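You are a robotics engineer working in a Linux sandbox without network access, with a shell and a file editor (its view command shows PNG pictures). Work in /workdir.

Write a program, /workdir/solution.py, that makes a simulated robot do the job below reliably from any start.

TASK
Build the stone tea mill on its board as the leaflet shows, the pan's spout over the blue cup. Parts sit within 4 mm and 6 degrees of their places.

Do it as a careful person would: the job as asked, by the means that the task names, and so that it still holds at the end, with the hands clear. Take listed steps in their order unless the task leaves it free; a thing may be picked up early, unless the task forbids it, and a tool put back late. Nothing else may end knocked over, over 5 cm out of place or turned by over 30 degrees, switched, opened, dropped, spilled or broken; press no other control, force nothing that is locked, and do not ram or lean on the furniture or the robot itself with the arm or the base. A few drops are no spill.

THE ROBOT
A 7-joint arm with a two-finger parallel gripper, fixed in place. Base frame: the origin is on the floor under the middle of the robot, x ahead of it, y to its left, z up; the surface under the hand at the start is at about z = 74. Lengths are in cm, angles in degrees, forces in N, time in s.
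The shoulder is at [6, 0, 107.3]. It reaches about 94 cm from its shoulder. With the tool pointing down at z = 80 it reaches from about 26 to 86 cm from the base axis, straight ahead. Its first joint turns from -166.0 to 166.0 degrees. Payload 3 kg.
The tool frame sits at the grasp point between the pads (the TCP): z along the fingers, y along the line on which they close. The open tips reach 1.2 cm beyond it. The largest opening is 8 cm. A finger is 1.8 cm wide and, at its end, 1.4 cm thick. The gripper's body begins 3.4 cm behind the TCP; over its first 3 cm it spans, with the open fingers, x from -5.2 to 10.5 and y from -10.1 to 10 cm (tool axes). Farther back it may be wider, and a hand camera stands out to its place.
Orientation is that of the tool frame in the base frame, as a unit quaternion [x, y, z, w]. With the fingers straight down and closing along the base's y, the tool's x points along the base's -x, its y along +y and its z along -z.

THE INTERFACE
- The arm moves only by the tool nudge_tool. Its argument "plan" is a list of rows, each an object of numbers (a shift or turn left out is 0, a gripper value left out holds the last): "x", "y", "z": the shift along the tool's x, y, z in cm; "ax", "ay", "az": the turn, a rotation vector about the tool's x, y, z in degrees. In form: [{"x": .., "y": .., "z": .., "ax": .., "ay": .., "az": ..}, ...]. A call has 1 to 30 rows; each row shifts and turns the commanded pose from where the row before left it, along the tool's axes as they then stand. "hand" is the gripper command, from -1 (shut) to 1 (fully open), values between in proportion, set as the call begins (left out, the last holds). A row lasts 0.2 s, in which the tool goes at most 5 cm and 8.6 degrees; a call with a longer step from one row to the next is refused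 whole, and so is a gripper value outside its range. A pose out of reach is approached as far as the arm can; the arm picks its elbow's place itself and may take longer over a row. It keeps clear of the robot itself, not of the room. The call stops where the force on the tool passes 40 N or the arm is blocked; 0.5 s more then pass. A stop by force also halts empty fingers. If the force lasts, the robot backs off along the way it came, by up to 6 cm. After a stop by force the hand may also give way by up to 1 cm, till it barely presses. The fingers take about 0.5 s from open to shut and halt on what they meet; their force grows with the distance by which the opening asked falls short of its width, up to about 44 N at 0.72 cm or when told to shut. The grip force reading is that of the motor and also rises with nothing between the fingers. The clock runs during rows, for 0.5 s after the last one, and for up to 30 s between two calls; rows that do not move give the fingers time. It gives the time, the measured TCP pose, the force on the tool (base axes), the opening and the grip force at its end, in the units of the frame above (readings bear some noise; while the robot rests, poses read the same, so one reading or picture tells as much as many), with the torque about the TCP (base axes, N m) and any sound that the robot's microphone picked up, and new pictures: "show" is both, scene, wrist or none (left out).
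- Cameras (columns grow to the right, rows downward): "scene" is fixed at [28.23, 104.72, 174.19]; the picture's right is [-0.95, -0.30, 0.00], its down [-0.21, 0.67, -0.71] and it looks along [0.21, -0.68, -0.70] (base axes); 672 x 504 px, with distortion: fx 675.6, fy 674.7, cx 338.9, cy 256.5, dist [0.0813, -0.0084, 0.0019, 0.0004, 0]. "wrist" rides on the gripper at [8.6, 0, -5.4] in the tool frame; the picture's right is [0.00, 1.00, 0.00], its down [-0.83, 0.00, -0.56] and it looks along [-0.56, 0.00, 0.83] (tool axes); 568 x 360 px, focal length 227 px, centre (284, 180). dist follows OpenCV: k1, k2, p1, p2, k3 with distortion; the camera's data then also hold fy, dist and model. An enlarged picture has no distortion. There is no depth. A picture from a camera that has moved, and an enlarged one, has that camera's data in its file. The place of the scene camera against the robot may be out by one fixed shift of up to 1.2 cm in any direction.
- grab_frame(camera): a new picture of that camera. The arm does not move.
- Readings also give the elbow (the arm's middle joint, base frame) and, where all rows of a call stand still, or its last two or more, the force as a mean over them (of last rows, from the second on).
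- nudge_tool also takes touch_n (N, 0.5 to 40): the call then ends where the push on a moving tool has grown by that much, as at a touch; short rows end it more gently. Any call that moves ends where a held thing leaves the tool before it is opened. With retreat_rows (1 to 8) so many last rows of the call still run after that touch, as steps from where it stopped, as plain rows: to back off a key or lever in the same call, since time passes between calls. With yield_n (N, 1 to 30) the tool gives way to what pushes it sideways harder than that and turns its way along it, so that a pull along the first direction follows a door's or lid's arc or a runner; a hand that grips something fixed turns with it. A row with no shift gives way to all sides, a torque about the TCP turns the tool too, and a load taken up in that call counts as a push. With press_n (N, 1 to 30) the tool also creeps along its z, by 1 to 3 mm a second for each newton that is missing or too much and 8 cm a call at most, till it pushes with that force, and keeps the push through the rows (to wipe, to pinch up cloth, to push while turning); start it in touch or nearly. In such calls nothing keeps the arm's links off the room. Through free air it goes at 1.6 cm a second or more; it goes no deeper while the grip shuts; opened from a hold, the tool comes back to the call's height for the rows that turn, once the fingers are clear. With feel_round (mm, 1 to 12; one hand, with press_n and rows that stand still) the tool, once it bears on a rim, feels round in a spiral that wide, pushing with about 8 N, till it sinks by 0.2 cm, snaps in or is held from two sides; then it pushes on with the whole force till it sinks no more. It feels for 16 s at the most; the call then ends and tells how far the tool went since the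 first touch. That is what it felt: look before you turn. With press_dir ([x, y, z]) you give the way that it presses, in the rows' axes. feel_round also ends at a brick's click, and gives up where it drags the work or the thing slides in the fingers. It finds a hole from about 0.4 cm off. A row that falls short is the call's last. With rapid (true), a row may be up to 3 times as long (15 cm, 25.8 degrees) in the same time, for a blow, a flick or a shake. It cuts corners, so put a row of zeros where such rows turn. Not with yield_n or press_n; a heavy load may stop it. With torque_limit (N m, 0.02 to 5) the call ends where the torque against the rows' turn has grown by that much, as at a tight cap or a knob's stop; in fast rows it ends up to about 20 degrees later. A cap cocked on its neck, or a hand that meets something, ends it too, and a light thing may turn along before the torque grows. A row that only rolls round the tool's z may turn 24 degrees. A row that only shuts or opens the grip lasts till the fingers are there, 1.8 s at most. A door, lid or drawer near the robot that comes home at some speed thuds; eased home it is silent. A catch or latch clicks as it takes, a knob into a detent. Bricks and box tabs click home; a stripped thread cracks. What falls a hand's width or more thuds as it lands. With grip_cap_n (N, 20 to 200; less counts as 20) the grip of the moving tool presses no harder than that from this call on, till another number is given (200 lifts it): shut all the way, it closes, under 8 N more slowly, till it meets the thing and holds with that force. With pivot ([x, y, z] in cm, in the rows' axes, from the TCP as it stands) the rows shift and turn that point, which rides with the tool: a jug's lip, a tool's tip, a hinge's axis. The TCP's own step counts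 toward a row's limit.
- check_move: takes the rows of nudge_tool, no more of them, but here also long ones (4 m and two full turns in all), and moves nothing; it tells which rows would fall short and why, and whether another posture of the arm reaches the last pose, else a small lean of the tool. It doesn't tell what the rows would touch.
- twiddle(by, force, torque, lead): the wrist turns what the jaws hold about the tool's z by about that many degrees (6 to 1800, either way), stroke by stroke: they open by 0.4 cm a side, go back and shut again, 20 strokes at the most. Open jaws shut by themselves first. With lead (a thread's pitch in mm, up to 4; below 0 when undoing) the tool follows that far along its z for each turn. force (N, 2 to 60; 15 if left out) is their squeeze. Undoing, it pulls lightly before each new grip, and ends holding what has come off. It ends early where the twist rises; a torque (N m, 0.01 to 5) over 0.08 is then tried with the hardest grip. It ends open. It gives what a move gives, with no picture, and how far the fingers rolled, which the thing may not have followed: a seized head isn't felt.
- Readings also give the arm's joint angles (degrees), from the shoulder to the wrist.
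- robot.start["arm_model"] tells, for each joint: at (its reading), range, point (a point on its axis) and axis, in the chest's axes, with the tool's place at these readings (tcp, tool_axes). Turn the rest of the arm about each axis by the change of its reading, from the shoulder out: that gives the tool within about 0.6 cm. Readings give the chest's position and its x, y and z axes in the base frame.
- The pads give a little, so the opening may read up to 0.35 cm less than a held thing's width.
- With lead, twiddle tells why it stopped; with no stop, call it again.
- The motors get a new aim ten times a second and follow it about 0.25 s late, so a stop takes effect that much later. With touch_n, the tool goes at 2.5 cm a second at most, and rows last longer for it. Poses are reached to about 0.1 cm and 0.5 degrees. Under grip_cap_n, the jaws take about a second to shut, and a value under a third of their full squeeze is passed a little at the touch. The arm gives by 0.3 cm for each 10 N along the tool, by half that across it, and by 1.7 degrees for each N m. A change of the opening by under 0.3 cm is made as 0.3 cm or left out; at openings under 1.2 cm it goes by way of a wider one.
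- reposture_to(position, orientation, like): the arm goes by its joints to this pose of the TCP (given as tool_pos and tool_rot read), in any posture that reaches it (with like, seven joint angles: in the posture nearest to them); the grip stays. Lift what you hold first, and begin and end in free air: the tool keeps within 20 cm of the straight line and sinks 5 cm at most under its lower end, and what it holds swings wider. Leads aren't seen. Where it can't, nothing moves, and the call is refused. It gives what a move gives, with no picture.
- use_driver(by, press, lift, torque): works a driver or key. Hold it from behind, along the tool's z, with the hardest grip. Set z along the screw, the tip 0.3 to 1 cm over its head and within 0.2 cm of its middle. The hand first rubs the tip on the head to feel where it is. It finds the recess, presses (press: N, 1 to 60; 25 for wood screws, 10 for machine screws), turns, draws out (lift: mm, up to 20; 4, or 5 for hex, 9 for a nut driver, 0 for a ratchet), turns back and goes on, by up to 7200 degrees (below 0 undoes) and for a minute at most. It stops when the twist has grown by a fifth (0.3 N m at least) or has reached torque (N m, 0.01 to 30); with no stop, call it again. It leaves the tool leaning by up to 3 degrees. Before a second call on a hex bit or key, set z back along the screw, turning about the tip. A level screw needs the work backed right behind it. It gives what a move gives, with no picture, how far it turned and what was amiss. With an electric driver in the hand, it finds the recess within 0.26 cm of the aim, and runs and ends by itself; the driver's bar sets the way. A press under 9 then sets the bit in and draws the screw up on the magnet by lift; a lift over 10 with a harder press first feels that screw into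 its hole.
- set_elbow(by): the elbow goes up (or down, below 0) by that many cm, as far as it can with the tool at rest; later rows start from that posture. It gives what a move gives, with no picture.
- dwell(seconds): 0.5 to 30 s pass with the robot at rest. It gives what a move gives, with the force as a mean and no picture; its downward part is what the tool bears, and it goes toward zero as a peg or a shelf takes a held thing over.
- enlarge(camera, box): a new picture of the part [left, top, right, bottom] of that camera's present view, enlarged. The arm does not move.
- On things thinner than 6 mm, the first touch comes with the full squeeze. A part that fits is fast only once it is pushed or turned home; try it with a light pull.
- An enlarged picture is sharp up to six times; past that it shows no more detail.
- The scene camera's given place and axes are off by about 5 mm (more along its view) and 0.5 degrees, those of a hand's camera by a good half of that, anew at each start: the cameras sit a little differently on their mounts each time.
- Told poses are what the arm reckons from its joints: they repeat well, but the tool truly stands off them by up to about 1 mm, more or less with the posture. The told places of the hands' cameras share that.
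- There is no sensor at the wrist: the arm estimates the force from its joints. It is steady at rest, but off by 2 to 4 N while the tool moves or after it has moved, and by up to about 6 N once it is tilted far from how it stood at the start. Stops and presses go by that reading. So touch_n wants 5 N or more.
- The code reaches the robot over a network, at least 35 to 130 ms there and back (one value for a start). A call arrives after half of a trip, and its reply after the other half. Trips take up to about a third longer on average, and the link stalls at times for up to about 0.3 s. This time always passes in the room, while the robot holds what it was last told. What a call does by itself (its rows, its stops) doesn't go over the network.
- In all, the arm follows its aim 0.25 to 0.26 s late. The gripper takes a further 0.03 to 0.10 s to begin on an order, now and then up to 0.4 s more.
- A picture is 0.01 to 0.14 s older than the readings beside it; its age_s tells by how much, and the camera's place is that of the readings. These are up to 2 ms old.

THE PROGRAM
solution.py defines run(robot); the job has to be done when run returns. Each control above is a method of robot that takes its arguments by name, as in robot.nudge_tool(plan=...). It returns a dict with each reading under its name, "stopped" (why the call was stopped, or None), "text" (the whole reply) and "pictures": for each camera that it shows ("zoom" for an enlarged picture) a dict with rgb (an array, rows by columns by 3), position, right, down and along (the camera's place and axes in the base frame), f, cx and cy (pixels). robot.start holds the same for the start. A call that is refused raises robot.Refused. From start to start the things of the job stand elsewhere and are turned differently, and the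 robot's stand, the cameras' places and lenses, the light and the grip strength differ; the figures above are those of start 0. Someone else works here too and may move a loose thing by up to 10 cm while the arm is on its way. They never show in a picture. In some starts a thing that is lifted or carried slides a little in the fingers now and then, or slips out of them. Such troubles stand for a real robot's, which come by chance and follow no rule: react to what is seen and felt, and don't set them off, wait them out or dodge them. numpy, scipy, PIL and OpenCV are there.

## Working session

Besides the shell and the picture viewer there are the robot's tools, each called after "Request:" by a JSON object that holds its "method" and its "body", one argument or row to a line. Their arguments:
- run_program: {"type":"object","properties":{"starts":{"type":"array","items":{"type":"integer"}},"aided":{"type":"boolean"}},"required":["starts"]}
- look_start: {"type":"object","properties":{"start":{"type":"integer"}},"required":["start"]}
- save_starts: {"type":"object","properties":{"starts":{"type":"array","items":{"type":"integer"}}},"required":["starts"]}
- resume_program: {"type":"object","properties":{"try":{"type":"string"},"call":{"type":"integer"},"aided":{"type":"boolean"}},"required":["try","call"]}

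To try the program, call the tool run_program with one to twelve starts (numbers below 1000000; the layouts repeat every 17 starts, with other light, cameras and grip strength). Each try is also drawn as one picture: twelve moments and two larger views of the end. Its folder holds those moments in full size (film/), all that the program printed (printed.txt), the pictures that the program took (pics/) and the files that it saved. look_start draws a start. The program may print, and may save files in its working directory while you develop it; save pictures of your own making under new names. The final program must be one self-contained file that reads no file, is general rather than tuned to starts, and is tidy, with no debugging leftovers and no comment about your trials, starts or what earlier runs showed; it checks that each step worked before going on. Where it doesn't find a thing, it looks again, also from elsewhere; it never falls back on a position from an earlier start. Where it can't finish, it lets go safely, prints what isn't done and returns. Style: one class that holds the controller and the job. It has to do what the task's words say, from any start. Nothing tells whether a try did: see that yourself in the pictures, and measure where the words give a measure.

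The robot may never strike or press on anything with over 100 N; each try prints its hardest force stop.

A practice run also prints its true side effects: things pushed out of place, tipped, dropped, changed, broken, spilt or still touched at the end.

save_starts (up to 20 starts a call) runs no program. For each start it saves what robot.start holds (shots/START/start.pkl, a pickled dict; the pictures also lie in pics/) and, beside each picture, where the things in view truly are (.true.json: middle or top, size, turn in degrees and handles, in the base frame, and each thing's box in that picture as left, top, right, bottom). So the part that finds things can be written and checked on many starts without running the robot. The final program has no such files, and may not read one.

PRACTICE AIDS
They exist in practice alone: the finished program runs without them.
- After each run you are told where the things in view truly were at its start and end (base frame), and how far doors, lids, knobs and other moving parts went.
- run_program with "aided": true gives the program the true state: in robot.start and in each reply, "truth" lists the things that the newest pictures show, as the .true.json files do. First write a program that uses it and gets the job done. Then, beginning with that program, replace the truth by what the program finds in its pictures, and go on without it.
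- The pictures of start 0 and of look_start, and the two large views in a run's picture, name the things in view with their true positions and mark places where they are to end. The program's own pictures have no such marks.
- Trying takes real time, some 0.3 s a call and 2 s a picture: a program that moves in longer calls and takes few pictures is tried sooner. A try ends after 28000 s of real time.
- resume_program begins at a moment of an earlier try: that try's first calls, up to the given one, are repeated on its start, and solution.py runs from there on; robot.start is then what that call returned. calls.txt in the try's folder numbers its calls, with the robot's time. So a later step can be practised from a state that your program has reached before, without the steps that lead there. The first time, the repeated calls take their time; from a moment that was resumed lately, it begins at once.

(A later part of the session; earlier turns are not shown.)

```bash
cd /workdir; sed -n 1,420p solution.py
```

```text
"""Build the stone tea mill on its board, in the order of the leaflet.

Every thing is known by its shape.  The wrist camera, calibrated on the board,
finds things by colour and measures them by their edges: on the table, in the
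fingers and on the mill.  Each part is gripped where the hand has room, measured
again over its seat, put in by touch and then checked.  After any trouble the
place is looked over, and the work goes on from the state that is seen.
Lengths are in cm, angles in degrees, forces in N; poses are 4 x 4 matrices.
"""
from collections import Counter
from contextlib import suppress
from itertools import islice, product
from operator import attrgetter
from types import SimpleNamespace as Record

import cv2
import numpy as np
from scipy.spatial.transform import Rotation


# ---------------------------------------------------------------- poses

def frame(rot=None, pos=(0, 0, 0)):
    pose = np.eye(4)
    if rot is not None:
        pose[:3, :3] = rot
    pose[:3, 3] = pos
    return pose


def shift(x=0, y=0, z=0):
    return frame(pos=(x, y, z))


def turn(axis, degrees):
    return from_twist([0, 0, 0] + [degrees * (axis == name) for name in 'xyz'])


def inv(pose):
    return frame(pose[:3, :3].T, -pose[:3, :3].T @ pose[:3, 3])


def apply(pose, pts):
    return np.asarray(pts, float) @ pose[:3, :3].T + pose[:3, 3]


def from_twist(v):
    """The pose that a shift and a rotation vector stand for."""
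    return frame(cv2.Rodrigues(np.radians(v[3:]))[0], v[:3])


def to_twist(pose):
    return np.append(pose[:3, 3], np.degrees(cv2.Rodrigues(pose[:3, :3])[0]))


def apart(a, b):
    """Distance and angle between two poses."""
    v = to_twist(inv(a) @ b)
    return np.linalg.norm(v[:3]), np.linalg.norm(v[3:])


def wrap(angle, low=-180):
    return (angle - low) % 360 + low


def heading(v):
    return np.degrees(np.arctan2(v[1], v[0]))


def yaw_of(pose):
    """The turn about the vertical that is left when the lean is taken out."""
    return heading((pose[0, 0] + pose[1, 1], pose[1, 0] - pose[0, 1]))


def lean_of(pose):
    return np.degrees(np.arccos(np.clip(pose[2, 2], -1, 1)))


def unit(v):
    return v / (np.linalg.norm(v, axis=-1, keepdims=True) + 1e-9)


# ---------------------------------------------------------------- shapes

def lathe(*profile, at=(0, 0)):
    """A turned body from (radius, height) pairs, bottom up."""
    r, z = np.array(profile, float).T
    return Record(r=r, z=z, at=at,
                  lo=np.r_[np.subtract(at, r.max()), z[0]], hi=np.r_[np.add(at, r.max()), z[-1]])


def block(*limits, slope=0):
    """A box from its x, y and z limits; its front may slope back."""
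    lo, hi = np.sort(np.array(limits, float), axis=1).T
    return Record(r=None, lo=lo, hi=hi, slope=slope)


def outside(bodies, pts):
    """Roughly how far points lie outside of a set of bodies; negative inside."""
    x, y, z = np.moveaxis(pts, -1, 0)
    gap = np.full(x.shape, np.inf)
    for body in bodies:
        if body.r is None:
            side = np.maximum(np.maximum(body.lo[0] - x, x - body.hi[0]),
                              np.maximum(body.lo[1] + body.slope * z - y, y - body.hi[1]))
        else:
            side = np.hypot(x - body.at[0], y - body.at[1]) - np.interp(z, body.z, body.r)
        gap = np.minimum(gap, np.maximum(side, np.maximum(body.lo[2] - z, z - body.hi[2])))
    return gap


def outside_shape(shape, pts):
    return np.maximum(outside(shape.solid, pts), -outside(shape.hollow, pts))


def ring(radius, z, at=(0, 0), span=(0, 360)):
    """Edge points (place and direction) round a level circle."""
    a = np.radians(np.linspace(*span, int(np.clip(30 * radius, 20, 80)), endpoint=False))
    c, s = np.cos(a), np.sin(a)
    return np.c_[at[0] + radius * c, at[1] + radius * s, z + 0 * a, -s, c, 0 * a]


def line(a, b):
    """Edge points (place and direction) along a straight edge, short of its ends."""
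    a, b = np.array(a, float), np.array(b, float)
    count = int(np.clip(np.linalg.norm(b - a) / 0.22, 5, 40))
    share = np.linspace(0.1, 0.9, count)[:, None]
    return np.c_[a + share * (b - a), unit(b - a) + 0 * share]


def loop(*corners):
    return np.vstack([line(a, b) for a, b in zip(corners, corners[1:] + corners[:1])])


def rectangle(x0, x1, y0, y1, z):
    return loop((x0, y0, z), (x1, y0, z), (x1, y1, z), (x0, y1, z))


def lattice(lo, hi, step):
    axes = [np.linspace(a, b, int(np.ceil((b - a) / step)) + 1) for a, b in zip(lo, hi)]
    return np.stack(np.meshgrid(*axes, indexing='ij'), -1).reshape(-1, len(axes))


def make_shape(solid, edges, hollow=(), tints=(), flips=False):
    """Solid bodies less hollow ones, with their edges and tints, the one seen from above first.

    A shape that flips is the same when it is turned over about its x axis.
    """
    lo = np.min([body.lo for body in solid], axis=0)
    hi = np.max([body.hi for body in solid], axis=0)
    return Record(solid=solid, hollow=hollow, edges=np.vstack([np.zeros((0, 6)), *edges]),
                  lo=lo, hi=hi, middle=(lo + hi) / 2, radius=np.linalg.norm(hi - lo) / 2,
                  round=all(body.r is not None for body in solid), tints=tints,
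                  flips=[shift(z=hi[2]) @ turn('x', 180)] * flips, skin=None, bulk=None)


def bulk_of(shape):
    """Points that fill a shape, its hollows too."""
    if shape.bulk is None:
        pts = lattice(shape.lo + 0.01, shape.hi - 0.01, shape.radius / 20)
        shape.bulk = pts[outside(shape.solid, pts) < 0]
    return shape.bulk


def skin_of(shape):
    """Points that cover the surface of a shape."""
    if shape.skin is None:
        step = max(0.2, shape.radius / 70)
        pts = lattice(shape.lo, shape.hi, step)
        shape.skin = pts[np.abs(outside_shape(shape, pts)) < 0.55 * step]
    return shape.skin


def span_of(shape):
    """How far an upright shape reaches out from its middle."""
    return np.linalg.norm((bulk_of(shape) - shape.middle)[:, :2], axis=1).max()


def contour(body, eye):
    """Edge points where the curved side of a turned body leaves the sight of an eye."""
    r, z = np.r_[0, body.r, 0], np.r_[body.z[0], body.z, body.z[-1]]
    dr, dz = np.diff(r), np.diff(z)
    reach, bearing = np.hypot(*eye[:2]) + 1e-9, np.arctan2(eye[1], eye[0])
    limit = (r[:-1] * dz + (eye[2] - z[:-1]) * dr) / (reach * np.maximum(dz, 1e-9))
    edges = [np.zeros((0, 6))]
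    for i in np.flatnonzero((np.abs(limit) < 1) & (dz > 0.6)):
        for a in bearing + np.arccos(limit[i]) * np.array([-1, 1]):
            edges.append(line(*[(r[j] * np.cos(a), r[j] * np.sin(a), z[j]) for j in (i, i + 1)]))
    for i in range(1, len(r) - 1):
        rim = ring(r[i], z[i])
        facing = rim[:, :2] @ eye[:2] / (r[i] * reach)
        edges.append(rim[(facing > limit[i - 1]) != (facing > limit[i])])
    return np.vstack(edges)


def hidden(shape, pts, eye):
    """Which points a shape hides from an eye, all in the shape's frame."""
    ray = unit(eye - pts)
    with np.errstate(divide='ignore', invalid='ignore'):
        ends = np.stack([(shape.lo - pts) / ray, (shape.hi - pts) / ray])
    first = np.maximum(ends.min(0).max(1), 0.12)
    last = np.minimum(ends.max(0).min(1), np.linalg.norm(eye - pts, axis=1))
    cut = last > first
    if cut.any():
        along = first[cut, None] + np.linspace(0, 1, 60) ** 1.5 * (last - first)[cut, None]
        probes = pts[cut, None] + along[..., None] * ray[cut, None]
        cut[cut] = (outside_shape(shape, probes) < -0.03).any(1)
    return cut


# ---------------------------------------------------------------- the hand

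DOWN = turn('y', 180)                   # the tool pointing down, its camera looking along +x
MOUNT = shift(8.6, 0, -5.5) @ turn('y', -34.22) @ turn('z', 90)      # the told camera
WRIST_F, WRIST_SIZE = 226.8, np.array([568, 360])
SHOULDER, REACH = np.array([6, 0, 107.3]), (20.5, 70)       # the reach is that of the wrist
EASY_JOINTS = [-15, 0, 135, 0, 60, 0]   # from the second on, with the hand high and the elbow up
EASY_STRAIN = 35                        # how far a joint may be from those
YAW_RANGE = (-108, 198)                 # of the tool against the arm's direction
BODY = [block((-2.2, 2.2), (-10.2, 10.2), (-5, -3.4)),
        block((-3.2, 3.2), (-10.4, 10.4), (-12, -5)),
        block((-5.3, 0), (-3, 3), (-10, -4.6)),
        block((6.7, 10.6), (-1.9, 1.9), (-9, -4.4)),
        block((0, 9), (-1.2, 1.2), (-12, -7)),
        block((-5.5, 5.5), (-5.5, 5.5), (-30, -10.5))]


def fingers(opening):
    """The two fingers at an opening, as boxes in the tool's frame."""
    return [block((-half, half), side * (opening / 2 + np.array(depths)), heights)
            for side in (-1, 1)
            for half, depths, heights in ((0.92, (0, 1.35), (-0.7, 1.1)),
                                          (1.1, (0.45, 2.0), (-1.5, -0.6)),
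                                          (1.1, (0.9, 2.7), (-3.4, -1.5)))]


def hull(bodies, step):
    """Points on the faces of some boxes."""
    grids = [lattice(body.lo, body.hi, step) for body in bodies]
    return np.vstack([pts[outside([body], pts) > -1e-6] for body, pts in zip(bodies, grids)])


BODY_POINTS = np.vstack([hull(BODY[:-1], 1), hull(BODY[-1:], 2)])
WRIST_POINTS = np.array([(6.3 * np.cos(a), y, -6.3 * np.sin(a))
                         for a in np.linspace(0, 2 * np.pi, 24) for y in np.linspace(-9, 9, 13)])
RAKES = [turn('z', yaw) @ turn('y', lean) @ DOWN @ shift(0.92 * np.sign(lean), 0, -1.1)
         for yaw in (0, 180) for lean in (40, -25)]     # tool poses about the tips' lower edge
PALM = make_shape([block((-2, 2), (-10, 10), (-10, -3.5))], [])


# ---------------------------------------------------------------- the things

TABLE = 74.0
# Tints, as warmth and greenness against the table's.
PALE, DARK, GREY, COPPER = (0, 0.1), (-0.02, -0.17), (-0.34, -0.01), (0.35, -0.17)
BRASS, RED, BLUE, SHADED_BLUE = (0.45, 0.2), (0.46, -0.55), (-0.78, -0.04), (-0.4, -0.25)

CORNERS = [(4, 4), (-4, 4), (4, -4), (-4, -4)]     # of the legs, about the mill's axis
MILL_AT, CUP_AT, BRUSH_AT = (-5.75, 0), (5.05, 0), (9.95, 4.2)
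LEGS_AT = [(MILL_AT[0] + x, y) for x, y in CORNERS]
RACK_HOLES = [(-10, 0.8), (-6, 0.8), (-2, 0.8), (2, 0.8), (6, 0.6), (10, 0.8)]
SOCKET_Z, SOCKET_DEPTH, CRANK_TIP = 2.1, 2.1, 5.22

BOARD = make_shape(
    [block((-12.25, 12.25), (-6.5, 6.5), (0, 2.4))],
    [rectangle(-12.24, 12.24, -6.49, 6.49, 2.35), rectangle(-12.25, 12.25, -6.5, 6.5, 0.03),
     ring(2.3, 2.4, CUP_AT)]
    + [ring(r, z, at) for at in LEGS_AT + [BRUSH_AT] for r, z in ((0.86, 2.4), (0.735, 2.28))],
    [lathe((0.735, 1), (0.735, 2.28), (0.86, 2.4), (0.86, 3), at=at) for at in LEGS_AT + [BRUSH_AT]]
    + [lathe((2.3, 0.9), (2.3, 3), at=CUP_AT)], tints=[DARK])
RACK = make_shape(
    [block((-12.2, 12.2), (-2.2, 2.2), (0, 2))],
    [rectangle(-12.2, 12.2, -2.17, 2.17, 1.95), rectangle(-12.2, 12.2, -2.2, 2.2, 0.03)]
    + [ring(r, 2, (x, 0)) for x, r in RACK_HOLES],
    [lathe((r, 0.6), (r, 3), at=(x, 0)) for x, r in RACK_HOLES], tints=[DARK])
LEAFLET = make_shape(
    [block((-21, 21), (-10, 10), (0, 26.5), slope=0.6)],
    [loop((-21.1, -9.8, 0.45), (21.1, -9.8, 0.45), (21.1, 5.85, 26.5), (-21.1, 5.85, 26.5))],
    tints=[GREY])
LEG = make_shape(
    [lathe((0.56, 0), (0.7, 0.25), (0.7, 1.299), (1.155, 1.3), (1.155, 7.3), (0.7, 7.301),
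           (0.7, 8.35), (0.56, 8.6))],
    [ring(1.155, 1.3), ring(1.155, 7.3), ring(0.7, 1.3), ring(0.7, 7.3),
     ring(0.56, 0), ring(0.56, 8.6)], tints=[PALE], flips=True)
SEAT = make_shape(
    [lathe((0.9, 1.4), (0.9, 3.3), (0.72, 3.6)), block((-5.6, 5.6), (-5.6, 5.6), (0, 1.4))],
    [rectangle(-5.59, 5.59, -5.59, 5.59, 1.35), rectangle(-5.6, 5.6, -5.6, 5.6, 0.03),
     ring(0.9, 1.4), ring(0.72, 3.6)]
    + [ring(r, z, at) for at in CORNERS for r, z in ((0.89, 1.4), (0.735, 1.24))],
    [lathe((0.735, -1), (0.735, 1.24), (0.89, 1.4), (0.89, 2), at=at) for at in CORNERS],
    tints=[DARK])
CUP = make_shape(
    [lathe((1.93, 0), (2.3, 2.4), (2.81, 4.95))],
    [ring(2.81, 4.95), ring(2.57, 4.95)],
    [lathe((1.7, 0.5), (2.57, 4.95), (2.57, 6))], tints=[GREY, BLUE, SHADED_BLUE])
PAN = make_shape(
    [lathe((6.76, 0), (6.76, 2.1)), block((0, 9.75), (-1.3, 1.3), (0, 2.1))],
    [ring(r, z, span=(12, 348)) for r, z in ((6.61, 0.38), (6.61, 2.1), (6.76, 2.1))]
    + [line((6.8, side * y, z), (9.75, side * y, z)) for side in (-1, 1)
       for y, z in ((1.3, 0), (1.3, 2.1), (1.15, 0.38))]
    + [line((9.75, y, 0), (9.75, y, 2.1)) for y in (-1.3, 1.3)]
    + [line((9.75, -1.15, 0.38), (9.75, 1.15, 0.38)), ring(0.95, 0.36)],
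    [lathe((6.61, 0.4), (6.61, 3)), lathe((0.95, -1), (0.95, 1)),
     block((0, 11), (-1.15, 1.15), (0.4, 3))], tints=[COPPER])
BED = make_shape(
    [lathe((4.5, 0.1), (4.5, 3.18), (1.34, 3.181), (1.34, 5.38), (1.11, 5.7))],
    [ring(4.5, 3.18), ring(1.34, 3.2), ring(1.11, 5.7)], tints=[GREY])
RUNNER = make_shape(
    [lathe((4.5, 0.15), (4.5, 3.98), (4.3, 4.2))],
    [ring(1.65, 4.2), ring(1.45, 4.0),
     loop(*[(4.46, y, SOCKET_Z + z) for y, z in ((-0.62, -0.62), (0.62, -0.62),
                                                 (0.62, 0.62), (-0.62, 0.62))])],
    [lathe((1.45, -1), (1.45, 4.0), (1.65, 4.2), (1.65, 5))], tints=[GREY])
CRANK = make_shape(
    [block((-1.28, 1.42), (-1.1, 1.1), (0, 1.2)), block((0, CRANK_TIP), (-0.6, 0.6), (0, 1.2))],
    [ring(0.51, 0.12), ring(0.51, 1.08)]
    + [line((x0, side * y0, z), (x1, side * y1, z)) for z in (0.02, 1.17) for side in (-1, 1)
       for x0, y0, x1, y1 in ((-1.28, 0, -1.28, 1.1), (-1.28, 1.09, 1.42, 1.09),
                              (1.42, 0.6, 4.95, 0.6), (CRANK_TIP, 0, CRANK_TIP, 0.45))],
    [lathe((0.62, -1), (0.62, 0), (0.51, 0.12), (0.51, 1.08), (0.62, 1.2), (0.62, 2))],
    tints=[PALE], flips=True)
HANDLE = make_shape(
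    [lathe((0.35, 0), (0.44, 0.15), (0.44, 1.199), (0.79, 1.2), (0.935, 4.0), (0.845, 5.18),
           (0.505, 5.6))],
    [ring(0.79, 1.2), ring(0.505, 5.6)], tints=[RED])
HOPPER = make_shape(
    [lathe((1.22, 0), (1.38, 0.2), (1.38, 1.199), (2.0, 1.2), (2.8, 2.42), (2.8, 3.57))],
    [ring(2.8, 3.57), ring(2.56, 3.57), ring(2.55, 2.52), ring(1.08, 1.37)],
    [lathe((1.08, -1), (1.08, 1.37), (2.55, 2.52), (2.56, 4))], tints=[PALE])
BRUSH = make_shape(
    [lathe((0.55, 0), (0.65, 0.2), (0.65, 5.97), (0.72, 5.971), (0.72, 7.2), (1.21, 9.6),
           (0.92, 10.3))],
    [ring(0.72, 5.97), ring(0.72, 7.2), ring(0.92, 10.3)], tints=[PALE, DARK, BRASS])


def make_hold(at, width, gap, play=0.3, leans=(), spins=range(0, 360, 10), line='y', fits=True):
    """A way to take a part.

    at, spins:   the grasp point in it, and how that may be turned about its axis
    line:        its axis along which the fingers close
    width, gap:  the opening of the fingers on it and round it
    play:        how much higher the fingers may take it, to keep off what it lies on
    leans:       the turns about the fingers' line at which it may be let go, to rest or tip on
    fits:        whether it can be mounted from this hold
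    """
    axes = {'x': turn('z', 90), 'y': shift(), 'z': turn('y', 90) @ turn('z', 90)}[line]
    return Record(at=at, width=width, gap=gap, play=play, leans=(0, *leans), spins=spins,
                  line=line, axes=axes, fits=fits, load=hull(fingers(gap), 0.5))


def make_part(shape, needs, home, entry, holds, faces=0, way=(0, 0, -1), past=0.3, squeeze=200):
    """How a part goes onto the mill.

    needs, home: what has to be there, and its pose in the frame of the first of those
    faces:       how many turns of it look alike (0: all)
    way, entry:  the direction in which it goes in, and how deep
    past:        how far beyond its home it is pushed, unless it is felt to be there
    squeeze:     the most that the fingers may press it
    """
    return Record(shape=shape, needs=needs, on=needs[0], home=home, entry=entry, holds=holds,
                  faces=faces, way=np.array(way), past=past, squeeze=squeeze)


LEGS = ['leg 1', 'leg 2', 'leg 3', 'leg 4']
IN_SOCKET = shift(4.5 - SOCKET_DEPTH + CRANK_TIP, 0, SOCKET_Z - 0.6) @ turn('z', 180)
PARTS = {           # in the leaflet's order
    **{name: make_part(LEG, ['board'], shift(*at, 1.1), 1.3,
                       [make_hold((0, 0, z), 2.3, 4.2, 0.7, [90]) for z in (6.3, 2.3, 4.3)]
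                       + [make_hold((1.9, 0, 4.3), 6, 7.6, 0.1, line='z', fits=False)])
       for name, at in zip(LEGS, LEGS_AT)},
    'seat': make_part(SEAT, ['board', *LEGS], shift(*MILL_AT, 8.4), 1.3,
                      [make_hold((0, 0, 3), 1.8, 3.6)], faces=4),
    'cup': make_part(CUP, ['board'], shift(*CUP_AT, 0.9), 1.5,
                     [make_hold((0, 0, z), width, 7.2, 0.3, [80, 110, 180])
                      for z, width in ((4.3, 5.6), (2, 4.8))], squeeze=25),
    'pan': make_part(PAN, ['seat', 'cup'], shift(z=1.4), 2.2,
                     [make_hold((0, 6.68, 2.05), 0.3, 1.8, spins=range(-50, 240, 10))], faces=1),
    'bed stone': make_part(BED, ['pan'], shift(z=0.4), 1.8, [make_hold((0, 0, 4.75), 2.7, 4.6)]),
    'runner stone': make_part(RUNNER, ['bed stone'], shift(z=3.2) @ turn('z', -90), 2.5,
                              [make_hold((0, 2.8, 3.9), 3.35, 4.3)], faces=1),
    'crank arm': make_part(CRANK, ['runner stone'], IN_SOCKET, SOCKET_DEPTH,
                           [make_hold((0, 0, 1.5), 2.2, 3.6, spins=[0]),
                            make_hold((3.2, 0, 0.6), 1.2, 3, 1.15, [], [0], fits=False),
                            make_hold((1.97, 0, 0.6), 6.5, 8, 1.15, [30, 90], [0], 'x', False)],
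                           faces=1, way=(1, 0, 0), past=0),
    'crank handle': make_part(HANDLE, ['crank arm'], shift(), 1.2,
                              [make_hold((0, 0, 3.8), 1.85, 3.4, 0.85, [87]),
                               make_hold((0.6, 0, 2.8), 5.6, 7.2, 0.3, line='z', fits=False)]),
    'hopper': make_part(HOPPER, ['runner stone'], shift(z=3), 1.2,
                        [make_hold((0, 0, 3.1), 5.6, 7.2, 1.1, [57, 110, 180])], squeeze=25),
    'brush': make_part(BRUSH, ['board'], shift(*BRUSH_AT, 0.9), 1.5,
                       [make_hold((0, 0, z), width, gap, 0.8, [87])
                        for z, width, gap in ((7.3, 1.6, 3.8), (4.8, 1.3, 3.2), (2.6, 1.3, 2.6))]),
}
SHAPES = {'board': BOARD, 'leaflet': LEAFLET, 'rack': RACK,
          **{name: part.shape for name, part in PARTS.items()}}
COVERS = {**dict.fromkeys(LEGS, 'seat'), 'seat': 'pan', 'pan': 'bed stone',
          'bed stone': 'runner stone'}


def alike(part):
    """The turns that leave a part as it was."""
    return [turn('z', yaw) @ flip for flip in [shift(), *part.shape.flips]
            for yaw in range(0, 360, 360 // (part.faces or 24))]


def misfit(part, pose, home):
    """How far a part is out of its seat, off to the side of it, leaning and turned."""
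    off = inv(home) @ pose
    depth = off[:3, 3] @ part.way
    return np.array([-depth, np.linalg.norm(off[:3, 3] - depth * part.way), lean_of(off),
                     wrap(yaw_of(off) * part.faces) / max(part.faces, 1)])


def sits(part, pose, home, leeway=1, turned=True):
    """Whether a part is at home, as far as a measurement with some leeway can tell."""
    out, aside, lean, yaw = misfit(part, pose, home)
    return (-0.7 < out < 0.33 * leeway and aside < 0.55 * leeway and abs(yaw * turned) < 5
            and lean < (2.5 if part.shape is LEG else 4.5) * leeway)
```

```bash
cd /workdir; cat src/f_room.py
```

```text
# ---------------------------------------------------------------- room to move

CELL, MARGINS, FLOOR = 0.25, (0.15, 0.5, 1.0, 1.6, 2.4), TABLE + 0.25


def to_polar(tool):
    """A tool pose as bearing, radius, height, turn against the arm and lean."""
    arm, upright = tool[:2, 3] - SHOULDER[:2], tool @ DOWN
    yaw = yaw_of(upright)
    lean = to_twist(turn('z', -yaw) @ upright)[3:5]
    return np.r_[heading(arm), np.hypot(*arm), tool[2, 3], wrap(yaw - heading(arm), -135), lean]


def from_polar(v):
    return (shift(*SHOULDER[:2]) @ turn('z', v[0]) @ shift(v[1], 0, v[2]) @ turn('z', v[3])
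            @ from_twist([0, 0, 0, *v[4:], 0]) @ DOWN)


def paced(path, step):
    """Poses along a line of polar poses, at most a step apart and slow at both ends."""
    poses = [from_polar(v) for v in path]
    spent = np.cumsum([0] + [max(way / step, angle / 7.5) + 1e-6
                             for way, angle in map(apart, poses, poses[1:])])
    rows = np.arange(1, np.ceil(spent[-1]) + 3)
    done = np.cumsum(np.minimum(3, np.minimum(rows, rows[::-1])))
    return [from_polar([np.interp(mark, spent, column) for column in np.transpose(path)])
            for mark in done / done[-1] * spent[-1] if spent[-1] > 0.01]


def lane(start, end, cost):
    """The line between two polar poses that swerves so as to gather the least of a cost."""
    scale = np.array([np.radians(start[1] + end[1]) / 2, 1])
    way, straight = (end - start)[:2] * scale, np.linspace(start, end, 21)
    side, offsets = np.r_[unit(way)[::-1] * (-1, 1) / scale, 0, 0, 0, 0], np.arange(-24.0, 25, 3)
    jumps = np.abs(offsets - offsets[:, None])
    lengths = np.where(jumps < 7, np.hypot(jumps, np.linalg.norm(way) / 20), np.inf)
    total, tracks = np.where(offsets == 0, 0, np.inf), offsets[:, None]
    for stage in straight[1:]:
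        options = total + lengths * [[cost(stage + offset * side)] for offset in offsets]
        total, tracks = options.min(1), np.c_[tracks[options.argmin(1)], offsets]
    track = np.r_[0, np.convolve(tracks[offsets == 0][0], (0.25, 0.5, 0.25), 'valid'), 0]
    path = straight + track[:, None] * side
    return np.vstack([*(np.linspace(a, b, 3, False) for a, b in zip(path, path[1:])), end])


def rows_along(poses):
    return [dict(zip(('x', 'y', 'z', 'ax', 'ay', 'az'), to_twist(inv(a) @ b).tolist()))
            for a, b in zip(poses, poses[1:])]


def wrist_of(tool):
    """The frame of the arm's wrist, which sits behind the hand and towards the elbow."""
    up, flange = -tool[:3, 2], apply(tool, (0, 0, -20.7))
    towards = flange - SHOULDER - (0, 0, 25)
    out = unit(towards - up * (towards @ up))
    return frame(np.column_stack([out, np.cross(up, out), up]), flange - 8.8 * out)


def stretch_of(tool):
    return np.linalg.norm(wrist_of(tool)[:3, 3] - SHOULDER)


def within_reach(tool):
    arm = tool[:2, 3] - SHOULDER[:2]
    return (tool[2, 2] < -0.15
            and YAW_RANGE[0] < wrap(yaw_of(tool @ DOWN) - heading(arm), -135) < YAW_RANGE[1]
            and REACH[0] < stretch_of(tool) < REACH[1])


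def cells(pts):
    return tuple(np.clip(pts[:, :2] / CELL + 480.5, 0, 959).astype(int).T)


def height_map(things):
    heights = np.zeros((960, 960), np.float32)
    for shape, pose in things:
        pts = apply(pose, skin_of(shape))
        np.maximum.at(heights, cells(pts), pts[:, 2])
    return heights


def lies_on(upper, lower):
    """Whether the thing in one height map is over that in another."""
    both = np.nonzero(upper * lower)
    return np.sign(upper[both] - lower[both]).sum() > 8


def make_relief(things):
    """A map of the heights of some things, with a layer grown by each of the margins."""
    heights, layers = height_map(things), []
    for margin in MARGINS:
        disc = cv2.getStructuringElement(cv2.MORPH_ELLIPSE, (2 * round(margin / CELL) + 1,) * 2)
        layers.append(np.maximum(cv2.dilate(heights, disc) + margin, FLOOR))
    return np.dstack(layers)


def room_in(relief, level):
    """A map of the distances to the nearest thing that rises over a level."""
    return CELL * cv2.distanceTransform(np.uint8(relief[..., 0] <= level), cv2.DIST_L2, 5)


def shortfall(relief, tool, load):
    """How far the hand, with more points in its frame, must rise to keep each margin."""
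    pts = np.vstack([apply(tool, np.vstack([BODY_POINTS, load])),
                     apply(wrist_of(tool), WRIST_POINTS)])
    return (relief[cells(pts)] - pts[:, 2:]).max(0)


def rate(relief, tool, load, play=0):
    """A pose of the tool, raised by up to some play, with a cost for being cramped or awkward."""
    if not within_reach(tool):
        return Record(cost=np.inf, tool=tool)
    short, polar = shortfall(relief, tool, load), to_polar(tool)
    lift = max(short[0], 0)
    cost = ((short > lift) @ (0, 8, 3, 1, 0.3) + 3 * lift + max(REACH[0] + 4 - stretch_of(tool), 0)
            + np.hypot(*polar[4:]) / 7 + ((polar[3] - 30) / 150) ** 2)
    return Record(cost=np.inf if lift > play else cost, tool=shift(z=lift) @ tool)


def cheapest(options):
    """The options that can be had, by their cost."""
    return sorted((option for option in options if option.cost < np.inf), key=attrgetter('cost'))


def way_out(pose):
    """The direction in which the fingers come off a part: along it if it stands, else up."""
    return pose[:3, 2] * np.sign(pose[2, 2]) if abs(pose[2, 2]) > 0.7 else np.array([0, 0, 1.0])


def clear_of(shape, pose, tool):
    """A tool pose drawn back till the fingers are off a part."""
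    way = way_out(pose)
    top = (apply(pose, skin_of(shape)) @ way).max()
    return shift(*way * (top - tool[:3, 3] @ way + 2)) @ tool


def grips_of(part, hold, pose):
    """Poses of the tool in a part's frame that come from above and keep the hand off it."""
    way, hand = way_out(pose), np.vstack([hold.load[::3], BODY_POINTS[BODY_POINTS[:, 2] > -7]])
    endwise = hold.line == 'z'
    for spin, flip in product(hold.spins, (0, 180) if part.faces == 1 or endwise else (0,)):
        level = turn('z', spin) @ shift(*hold.at) @ hold.axes @ turn('z', flip)
        slant = abs((pose @ level)[:3, 1] @ way)
        if slant < (0.5 if len(hold.spins) == 1 else 0.15 if endwise else 0.09):
            for pitch in [0] if endwise else range(-180, 180, 10):
                grip = level @ turn('y', pitch) @ DOWN
                if ((pose @ grip)[2, 2] < -0.45
                        and outside_shape(part.shape, apply(grip, hand)).min() > 0.05):
                    yield grip


def as_held(part, grip, cost):
    """The pose in which a gripped part meets the table under a hand that points down."""
    return Record(cost=cost, pose=resting(part.shape, DOWN @ inv(grip)))


def rests_of(part, hold, grip):
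    """Poses in which a gripped part may be put on the table, each with a cost for its lean."""
    if hold.line == 'z':
        return [as_held(part, grip, 60)]
    level = turn('z', 90 - heading(grip[:2, 1])) @ shift(*-part.shape.middle)
    return [Record(cost=25 + abs(lean) / 3, pose=resting(part.shape, turn('y', lean) @ level))
            for lean in {side * lean for lean in hold.leans for side in (-1, 1)} - {-180}]
```

```bash
cd /workdir; sed -n 1,440p src/g_robot.py
```

```text
# ---------------------------------------------------------------- the job

class TeaMillBuilder:
    """Controller and job.  A step that goes wrong raises RuntimeError and is tried anew."""

    def __init__(self, robot):
        self.robot = robot
        self.mount = MOUNT              # the camera's place on the tool
        self.bias = np.zeros(3)         # of the told tool place against the camera's
        self.colour = None              # of the table
        self.area = None                # the outline of the stretch of table that is in use
        self.poses = {}                 # of every thing that is known, by name
        self.lost = {}                  # the point where each missing thing was last
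        self.mounted = []               # the parts that sit on the mill
        self.focus = None               # the point where the hand last worked
        self.held = None                # the part in the fingers,
        self.hold = None                # how it was taken
        self.grip = None                # and its pose in the tool's frame
        self.doubt = 0                  # how much choices vary, so that a failed one isn't repeated
        self.cramped = Counter()        # how often the hand has found no room at each part
        self.strain = None              # how far each joint is from an easy posture
        self.random = np.random.default_rng(0)
        self.read(robot.start)

    # ------------------------------------------------------------ what is known

    def thing(self, name):
        return SHAPES[name], self.poses[name]

    def others(self, *names):
        return [self.thing(name) for name in self.poses if name not in names]

    def loose(self):
        return [name for name in PARTS if name in self.poses and name not in self.mounted]

    def middle(self, name):
        return apply(self.poses[name], SHAPES[name].middle)

    def home_of(self, name):
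        return self.poses[PARTS[name].on] @ PARTS[name].home

    def inland(self, point):
        """How far a point is inside of the stretch of table that is in use."""
        return cv2.pointPolygonTest(self.area, (float(point[0]), float(point[1])), True)

    def update(self, name, pose):
        """Note a thing's pose; what is mounted goes along with the board."""
        if name == 'board':
            for part in self.mounted:
                self.poses[part] = pose @ inv(self.poses[name]) @ self.poses[part]
        if SHAPES[name].flips and lean_of(pose) > 130:
            pose = pose @ SHAPES[name].flips[0]
        if lean_of(pose) < 2.5 and abs(pose[2, 3] - TABLE) < 0.25:
            pose = shift(*pose[:2, 3], TABLE) @ turn('z', yaw_of(pose))
        self.poses[name] = pose
        self.lost.pop(name, None)

    def lose(self, name):
        self.lost[name] = self.middle(name)
        del self.poses[name]
        self.mounted = [part for part in self.mounted if part != name]
        if name == self.held:
            self.held = None

    def accept(self, name, leeway=1):
        """Count a part as mounted if it sits at home on all that it needs; tell whether it does."""
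        part = PARTS[name]
        if name not in self.poses or set(part.needs) - {'board', *self.mounted}:
            return False
        cranked = name in ('runner stone', 'crank arm') and self.crank_in_runner()
        pose, home = self.poses[name], self.home_of(name)
        if not sits(part, pose, home, leeway, turned=not cranked):
            return False
        if part.shape is not CRANK and part.shape is not HANDLE:    # those two may sag
            yaw = yaw_of(pose if part.faces == 1 else self.poses['board'])
            self.poses[name] = shift(*pose[:2, 3], home[2, 3]) @ turn('z', yaw)
        self.mounted.append(name)
        return True

    def crank_in_runner(self):
        """Whether the crank sticks in the runner, which then is turned as the crank is."""
        if 'crank arm' not in self.poses:
            return False
        crank, runner = self.poses['crank arm'], self.poses['runner stone']
        runner = runner @ turn('z', yaw_of(inv(runner @ IN_SOCKET) @ crank))
        out, aside, lean, _ = misfit(PARTS['crank arm'], crank, runner @ IN_SOCKET)
        if not (-1 < out < SOCKET_DEPTH - 0.5 and aside < 1.2 and lean < 12):
            return False
        self.poses['runner stone'] = runner
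        return True

    def crank_miss(self):
        """How far the crank has yet to go in, and to swing, to be in its place over the board."""
        head = (inv(self.poses['board'] @ shift(*MILL_AT)) @ self.poses['crank arm'])[:2, 3]
        return max(np.linalg.norm(head) - IN_SOCKET[0, 3] + 0.08, 0), -wrap(heading(head) + 90)

    # ------------------------------------------------------------ moving

    def read(self, reply):
        rot = Rotation.from_quat(reply['tool_rot']).as_matrix()
        self.tool, self.opening = frame(rot, reply['tool_pos'] + self.bias), reply['grip_width']
        easy = np.r_[to_polar(self.tool)[0], EASY_JOINTS]
        self.strain = np.abs(wrap(reply['joint angles'] - easy))
        if self.held:
            self.poses[self.held] = self.tool @ self.grip
            self.focus = self.middle(self.held)
            if 'left the tool' in str(reply['stopped']) or self.opening < 0.12:
                self.lose(self.held)
                raise RuntimeError('it slipped out of the fingers')
        return reply['stopped']

    def load(self):
        """Points of the fingers and of what they hold, in the tool's frame."""
        pts = hull(fingers(self.opening), 0.5)
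        if self.held:
            pts = np.vstack([pts, apply(self.grip, skin_of(SHAPES[self.held])[::11])])
        return pts

    def follow(self, poses, **options):
        """Lead the tool through some poses; tell why it stopped, if it did."""
        rows = rows_along([self.tool] + poses)
        for first in range(0, len(rows), 30):
            stopped = self.read(self.robot.nudge_tool(plan=rows[first:first + 30], **options))
            if stopped:
                return stopped
        return None

    def slide(self, goal, touch, step=0.5):
        """Go straight to a pose; tell whether a touch ended the move."""
        twist = to_twist(inv(self.tool) @ goal)
        count = int(max(np.linalg.norm(twist[:3]) / step, np.linalg.norm(twist[3:]) / 4)) + 1
        poses = [self.tool @ from_twist(twist * (i + 1) / count) for i in range(count)]
        return bool(self.follow(poses, touch_n=touch))

    def glide(self, goal):
        """Go gently to a pose close by."""
        if self.follow(paced([to_polar(self.tool), to_polar(goal)], 1)):
            raise RuntimeError('the hand was stopped')

    def set_fingers(self, opening, squeeze=200):
        self.follow([self.tool], hand=opening / 4 - 1, grip_cap_n=squeeze)

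    def route(self, goal):
        """Poses that lead to a goal, over or round everything.

        The empty hand goes high.  A part is carried slowly and low, over bare table
        and well inside of its edges.
        """
        start, end = to_polar(self.tool), to_polar(goal)
        far, load = np.linalg.norm((goal - self.tool)[:2, 3]) > 15, self.load()
        relief = np.maximum(make_relief(self.others(self.held)),
                            TABLE + (11 if far and not self.held else 2))

        def rise_at(pose):
            """How far the hand has to rise; a part leaves its neighbours by a smaller margin."""
            leaving = far and self.held and np.linalg.norm((pose - self.tool)[:2, 3]) < 2
            return shortfall(relief, pose, load)[1 if leaving else 3]

        def cost(place):
            pose = from_polar(place)
            rise = rise_at(pose)
            if self.held:
                toll = 0.3 * (place[2] + rise - TABLE) + 1.5 * max(6 - self.inland(pose[:2, 3]), 0)
            else:
                rise = max(rise, 0)
                toll = 0.1 * rise
            return 1 + toll + 50 * (not within_reach(shift(z=rise) @ pose))

        path = lane(start, end, cost) if far else np.linspace(start, end, 25)
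        poses = [from_polar(place) for place in path]
        least = path[:, 2] + [rise_at(pose) for pose in poses]
        least[[0, -1]] = np.maximum(least, path[:, 2])[[0, -1]]
        if not self.held:
            least = np.minimum(np.maximum.accumulate(least),
                               np.maximum.accumulate(least[::-1])[::-1])
        way = np.cumsum([0] + [np.linalg.norm((b - a)[:2, 3]) + apart(a, b)[1] / 10
                               for a, b in zip(poses, poses[1:])])
        path[:, 2] = (least - np.abs(way - way[:, None])).max(1)
        step = 2 if self.held else 4
        return paced([start, path[0]], step) + paced(path, step) + paced([path[-1], end], 2)

    def can_follow(self, *stretches):
        """Whether the arm can follow some lists of poses, one after the other."""
        some = [pose for poses in stretches
                for pose in poses[::-(len(poses) * len(stretches) // 29 + 1)][::-1]]
        with suppress(self.robot.Refused):
            return not some or 'would fall short' not in self.robot.check_move(
                plan=rows_along([self.tool] + some[-30:]))
        return False

    def travel(self, goals, **options):
        """Go to the first of some poses that the arm can reach; give its index."""
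        for index, goal in enumerate(goals[:16]):
            poses = self.route(goal)
            if self.can_follow(poses):
                stopped = self.follow(poses, **options)
                if stopped or apart(self.tool, goal)[0] > 1:
                    raise RuntimeError(f'the arm did not arrive ({stopped})')
                return index
        if goals and self.unwind():
            return self.travel(goals, **options)
        raise RuntimeError('out of reach')

    def withdraw(self):
        """Bring the hand up and in, and the arm into an easy posture."""
        bearing, _, height, *_ = to_polar(self.tool)
        ease = from_polar([bearing, 46, max(height, TABLE + 33), 0, 0, 0])
        poses = self.route(ease)
        if self.can_follow(poses):
            self.follow(poses)
        else:
            self.slide(frame(self.tool[:3, :3], ease[:3, 3]), 15)
        if self.strain.max() > EASY_STRAIN and self.tool[2, 3] > TABLE + 22:
            with suppress(self.robot.Refused):
                self.read(self.robot.reposture_to(
                    position=ease[:3, 3].tolist(), like=[bearing, *EASY_JOINTS],
                    orientation=Rotation.from_matrix(ease[:3, :3]).as_quat().tolist()))

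    def unwind(self):
        """Withdraw a strained arm; tell whether it was so and now is at ease."""
        if self.strain.max() <= EASY_STRAIN:
            return False
        self.withdraw()
        return self.strain.max() <= EASY_STRAIN

    # ------------------------------------------------------------ looking

    def snap(self, box=None):
        """A view of the wrist camera, or of a part of its picture."""
        if box is None:
            picture = self.robot.grab_frame(camera='wrist')['pictures']['wrist']
        else:
            picture = self.robot.enlarge(camera='wrist', box=box)['pictures']['zoom']
        view = make_view(picture, self.mount, self.opening)
        self.bias += 0.3 * (view.tool - self.tool)[:3, 3]
        self.tool = view.tool
        return view

    def zoom(self, pts, border):
        """A view that is enlarged round some points."""
        pixels, depth = project(view_from(self.tool, self.mount, self.opening), pts)
        border = border * WRIST_F / np.median(depth)
        lo, hi = (pixels.min(0) - border).clip(0), np.minimum(pixels.max(0) + border, WRIST_SIZE)
        size = WRIST_SIZE * max(0.2, *(hi - lo) / WRIST_SIZE)
        if size[0] > 0.8 * WRIST_SIZE[0]:
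            return self.snap()
        corner = np.clip((lo + hi - size) / 2, 0, WRIST_SIZE - size)
        return self.snap(np.r_[corner, corner + size].astype(int).tolist())

    def look(self, name):
        return self.zoom(apply(self.poses[name], skin_of(SHAPES[name])[::11]), 1.2)

    def view_point(self, point, swing, distance, slant):
        """Swing the camera round a point, from the robot's side; tell whether it got there."""
        relief, load, poses = make_relief(self.others(self.held)), self.load(), []
        bearing = heading(SHOULDER - point) + swing
        place = apply(shift(*point) @ turn('z', bearing) @ turn('y', slant), (0, 0, distance))
        for pitch, yaw in product((0, -15, -30, 15), (0, 25, -25, 50, -50)):
            tool = (shift(*place) @ turn('z', bearing + 180 + yaw) @ turn('y', pitch) @ DOWN
                    @ shift(*-self.mount[:3, 3]))
            tool = shift(z=max(0, shortfall(relief, tool, load)[-1])) @ tool
            poses += [tool] * bool(within_reach(tool))
        with suppress(RuntimeError):
            return self.travel(poses) >= 0
        return False

    def circle(self, point, swings, distance, radius):
        """Views of what is within a radius of a point, from several sides."""
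        return [view for swing in swings if self.view_point(point, swing, distance, 33)
                for view in (self.snap(), self.zoom(point[None], radius))]

    def refine(self, name, views, slack=None):
        """Fit a thing to some views; tell whether it is seen there, or None if it can't be."""
        shape, pose = self.thing(name)
        if slack is None:
            slack = LEVEL if lean_of(pose) < 0.1 else FREE / 2
        close, wide = (fit(shape, pose, views, slack, self.others(name), reach=reach)
                       for reach in (0.2, 0.6))
        found = wide if wide.quality > close.quality + 0.02 else close
        if found.count < 40:
            return None
        if found.quality > SEEN:
            self.update(name, found.pose)
        return found.quality > SEEN or close.quality > 0.7 * SEEN and name in self.mounted

    def measure(self, name, slack=None):
        """Refine a thing's pose from where the camera is; tell how far it was off."""
        before = self.middle(name)
        if self.refine(name, [self.look(name)], slack) is False:
            raise RuntimeError(f'the {name} is not where it was')
        return np.linalg.norm(self.middle(name) - before)

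    def measure_grip(self):
        """Measure how the held part sits in the fingers, where it may have slid or swung."""
        view, best = self.look(self.held), Record(quality=0, merit=0, pose=None)
        swings = 0, -6, 6, -15, 15, -30, 30, -50, 50, -75, 75
        for swing, slip in product(swings, (0, 0.8, 1.6, 2.4)):
            guess = shift(z=-slip) @ view.tool @ turn('y', swing) @ self.grip
            found = fit(SHAPES[self.held], guess, [view], np.array([0.5, 0.1, 0.5, 3, 6, 3]),
                        self.others(self.held), view.tool, reach=0.4)
            found.merit = found.quality * min(found.count / 60, 1)
            if found.count >= 30 and found.quality > SEEN and found.merit > best.merit + 0.03:
                best = found
            if best.quality > 0.55 - abs(swing) / 300:
                break
        if best.pose is None:
            raise RuntimeError('it is not in the fingers as it was')
        self.grip, self.poses[self.held] = inv(view.tool) @ best.pose, best.pose

    def find_upright(self, name, views, centre, reach):
        """Search some views for a thing that stands on the table; tell whether it was found."""
        shape = SHAPES[name]
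        guesses = upright_guesses(shape, views, self.colour, centre, reach)
        slack = LEVEL * (1, 1, 10 if shape.round else 1, 1, 1, 1)
        for found in search(shape, guesses, views, self.colour, slack, self.others(name))[:1]:
            if found.merit > 0.17:
                self.update(name, found.pose)
                return True
        return False

    def sightings(self, name, views, centre, reach):
        """Fits of a part that may stand or lie anyhow near a place, the likeliest first."""
        shape, others = SHAPES[name], self.others(name)
        upright = upright_guesses(shape, views, self.colour, centre, reach)
        tumbled = tumbled_guesses(shape, views, self.colour, centre, reach, others, self.random)
        fits = [found for guesses in (upright, tumbled)
                for found in search(shape, guesses, views, self.colour, 2 * FREE, others)[:6]]
        for found in sorted(fits, key=attrgetter('merit'), reverse=True):
            found = fit(shape, found.pose, views, FREE, others, reach=0.3)
            found.middle = apply(found.pose, shape.middle)
            if (found.quality > 0.75 * SEEN and self.inland(found.middle) > -15
                    and not floats(shape, found.pose, others)):
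                yield found

    def find_tumbled(self, name, views, centre):
        """Search some views for a lost part, and make sure of it from close by."""
        tried, radius = [], SHAPES[name].radius
        for hint in self.sightings(name, views, centre, 22):
            if len(tried) < 3 and all(np.linalg.norm(hint.middle - old) > 4 for old in tried):
                tried.append(hint.middle)
                self.poses[name] = hint.pose
                close = self.circle(hint.middle, (110, 0, -70), 17 + radius, 3 + radius)
                del self.poses[name]
                found = next(self.sightings(name, close, hint.middle, 4 + radius), None)
                if found and found.quality > SEEN + 0.05:
                    self.update(name, found.pose)
                    return

    def sweep(self, bearing):
        """Views from high above the table, along some arcs round the shoulder."""
        views = []
        for radius, swings in SWEEP:
            for swing in swings:
                with suppress(RuntimeError):
                    self.travel([from_polar([bearing + swing, radius, TABLE + 32, 0, 0, 0])])
                    views += [self.snap(box) for box in SWEEP_BOXES]
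        return views

    def calibrate_on_board(self, views):
        """Add some close views of the board, and work out the camera's true place from all."""
        middle = self.middle('board')
        self.find_upright('leaflet', views, apply(self.poses['board'], BEHIND_BOARD), 30)
        views += [self.snap() for swing in (-80, 0, 90) if self.view_point(middle, swing, 25, 30)]
        self.mount, self.poses['board'] = calibrate(views, self.poses['board'])
        self.poses.pop('leaflet', None)

    def survey(self):
        """Sweep the table till the board and all the things round it are found."""
        scene = self.robot.start['pictures']['scene']
        eye, along = np.array(scene['position']), np.array(scene['along'])
        centre = eye + along * (TABLE - eye[2]) / along[2]
        views = []
        for swing in (0, 11, -11):
            views += self.sweep(heading(centre - SHOULDER) + swing)
            self.colour = table_colour(views)
            if 'board' not in self.poses:
                if not self.find_upright('board', views, centre, 45 + 2 * abs(swing)):
                    continue
                self.calibrate_on_board(views)
            for name in SEARCH_ORDER:
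                at, reach = (BEHIND_BOARD, 30) if name == 'leaflet' else (BOARD.middle, 65)
                if name not in self.poses:
                    self.find_upright(name, views, apply(self.poses['board'], at), reach)
            if len(self.poses) == len(SHAPES):
                break
        if 'board' not in self.poses:
            raise RuntimeError('the board was not found')
        self.lost = {name: self.middle('board') for name in PARTS if name not in self.poses}
        self.area = cv2.convexHull(np.vstack([apply(pose, skin_of(shape))[:, :2]
                                              for shape, pose in self.others()]).astype(np.float32))

    def review(self, point):
        """Look at a place from all round, and bring what is known about it up to date."""
        top = make_relief(self.others())[cells(point[None])].max()
        point = np.r_[point[:2], (TABLE + top) / 2 + 1]
        views = self.circle(point, (-120, -60, 0, 70, 140), 27, 10.5)
        if not views:
            self.withdraw()
            return
        sound, sought = set(), set()
        for _ in range(2):
            for name in [name for name in self.lost if name not in sought]:
                self.find_tumbled(name, views, point)
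                sought.add(name)
            for name in ['board', 'rack', 'leaflet', *reversed(PARTS)]:
                if name in self.poses and name not in sound and (
                        np.linalg.norm(self.middle(name) - point) < 18 + SHAPES[name].radius):
                    self.revise(name, views, sound)
        before, self.mounted = self.mounted, []
        for name in PARTS:
            self.accept(name, 1.8 if name in before else 1)

    def revise(self, name, views, sound):
        """Fit a thing to the views of a review; add it to the sound ones if it is still there.

        Of a part under one that is sound and in its place, only the turn needs measuring.
        """
        cover = COVERS.get(name)
        if name not in PARTS:
            if self.refine(name, views) is False:
                self.find_upright(name, views, self.middle(name), 15)
        elif (cover in sound and cover in self.mounted and PARTS[cover].on in self.poses
              and sits(PARTS[cover], self.poses[cover], self.home_of(cover), 1.5, turned=False)):
            if SHAPES[name] is PAN:
                self.refine(name, views, LEVEL)
        elif self.refine(name, views, FREE / 2) is False:
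            self.lose(name)
            return
        sound.add(name)

    def seek(self, name):
        """Look for a missing part in ever farther places."""
        lo, hi = self.area.min((0, 1)), self.area.max((0, 1))
        places = [np.r_[place, TABLE] for place in lattice(lo, hi, 22)
                  if self.inland(place) > -12 and np.linalg.norm(place - SHOULDER[:2]) < 78]
        last = self.lost[name]
        for place in [last] + sorted(places, key=lambda place: np.linalg.norm(place - last)):
            self.review(place)
            if name in self.poses:
                return
```

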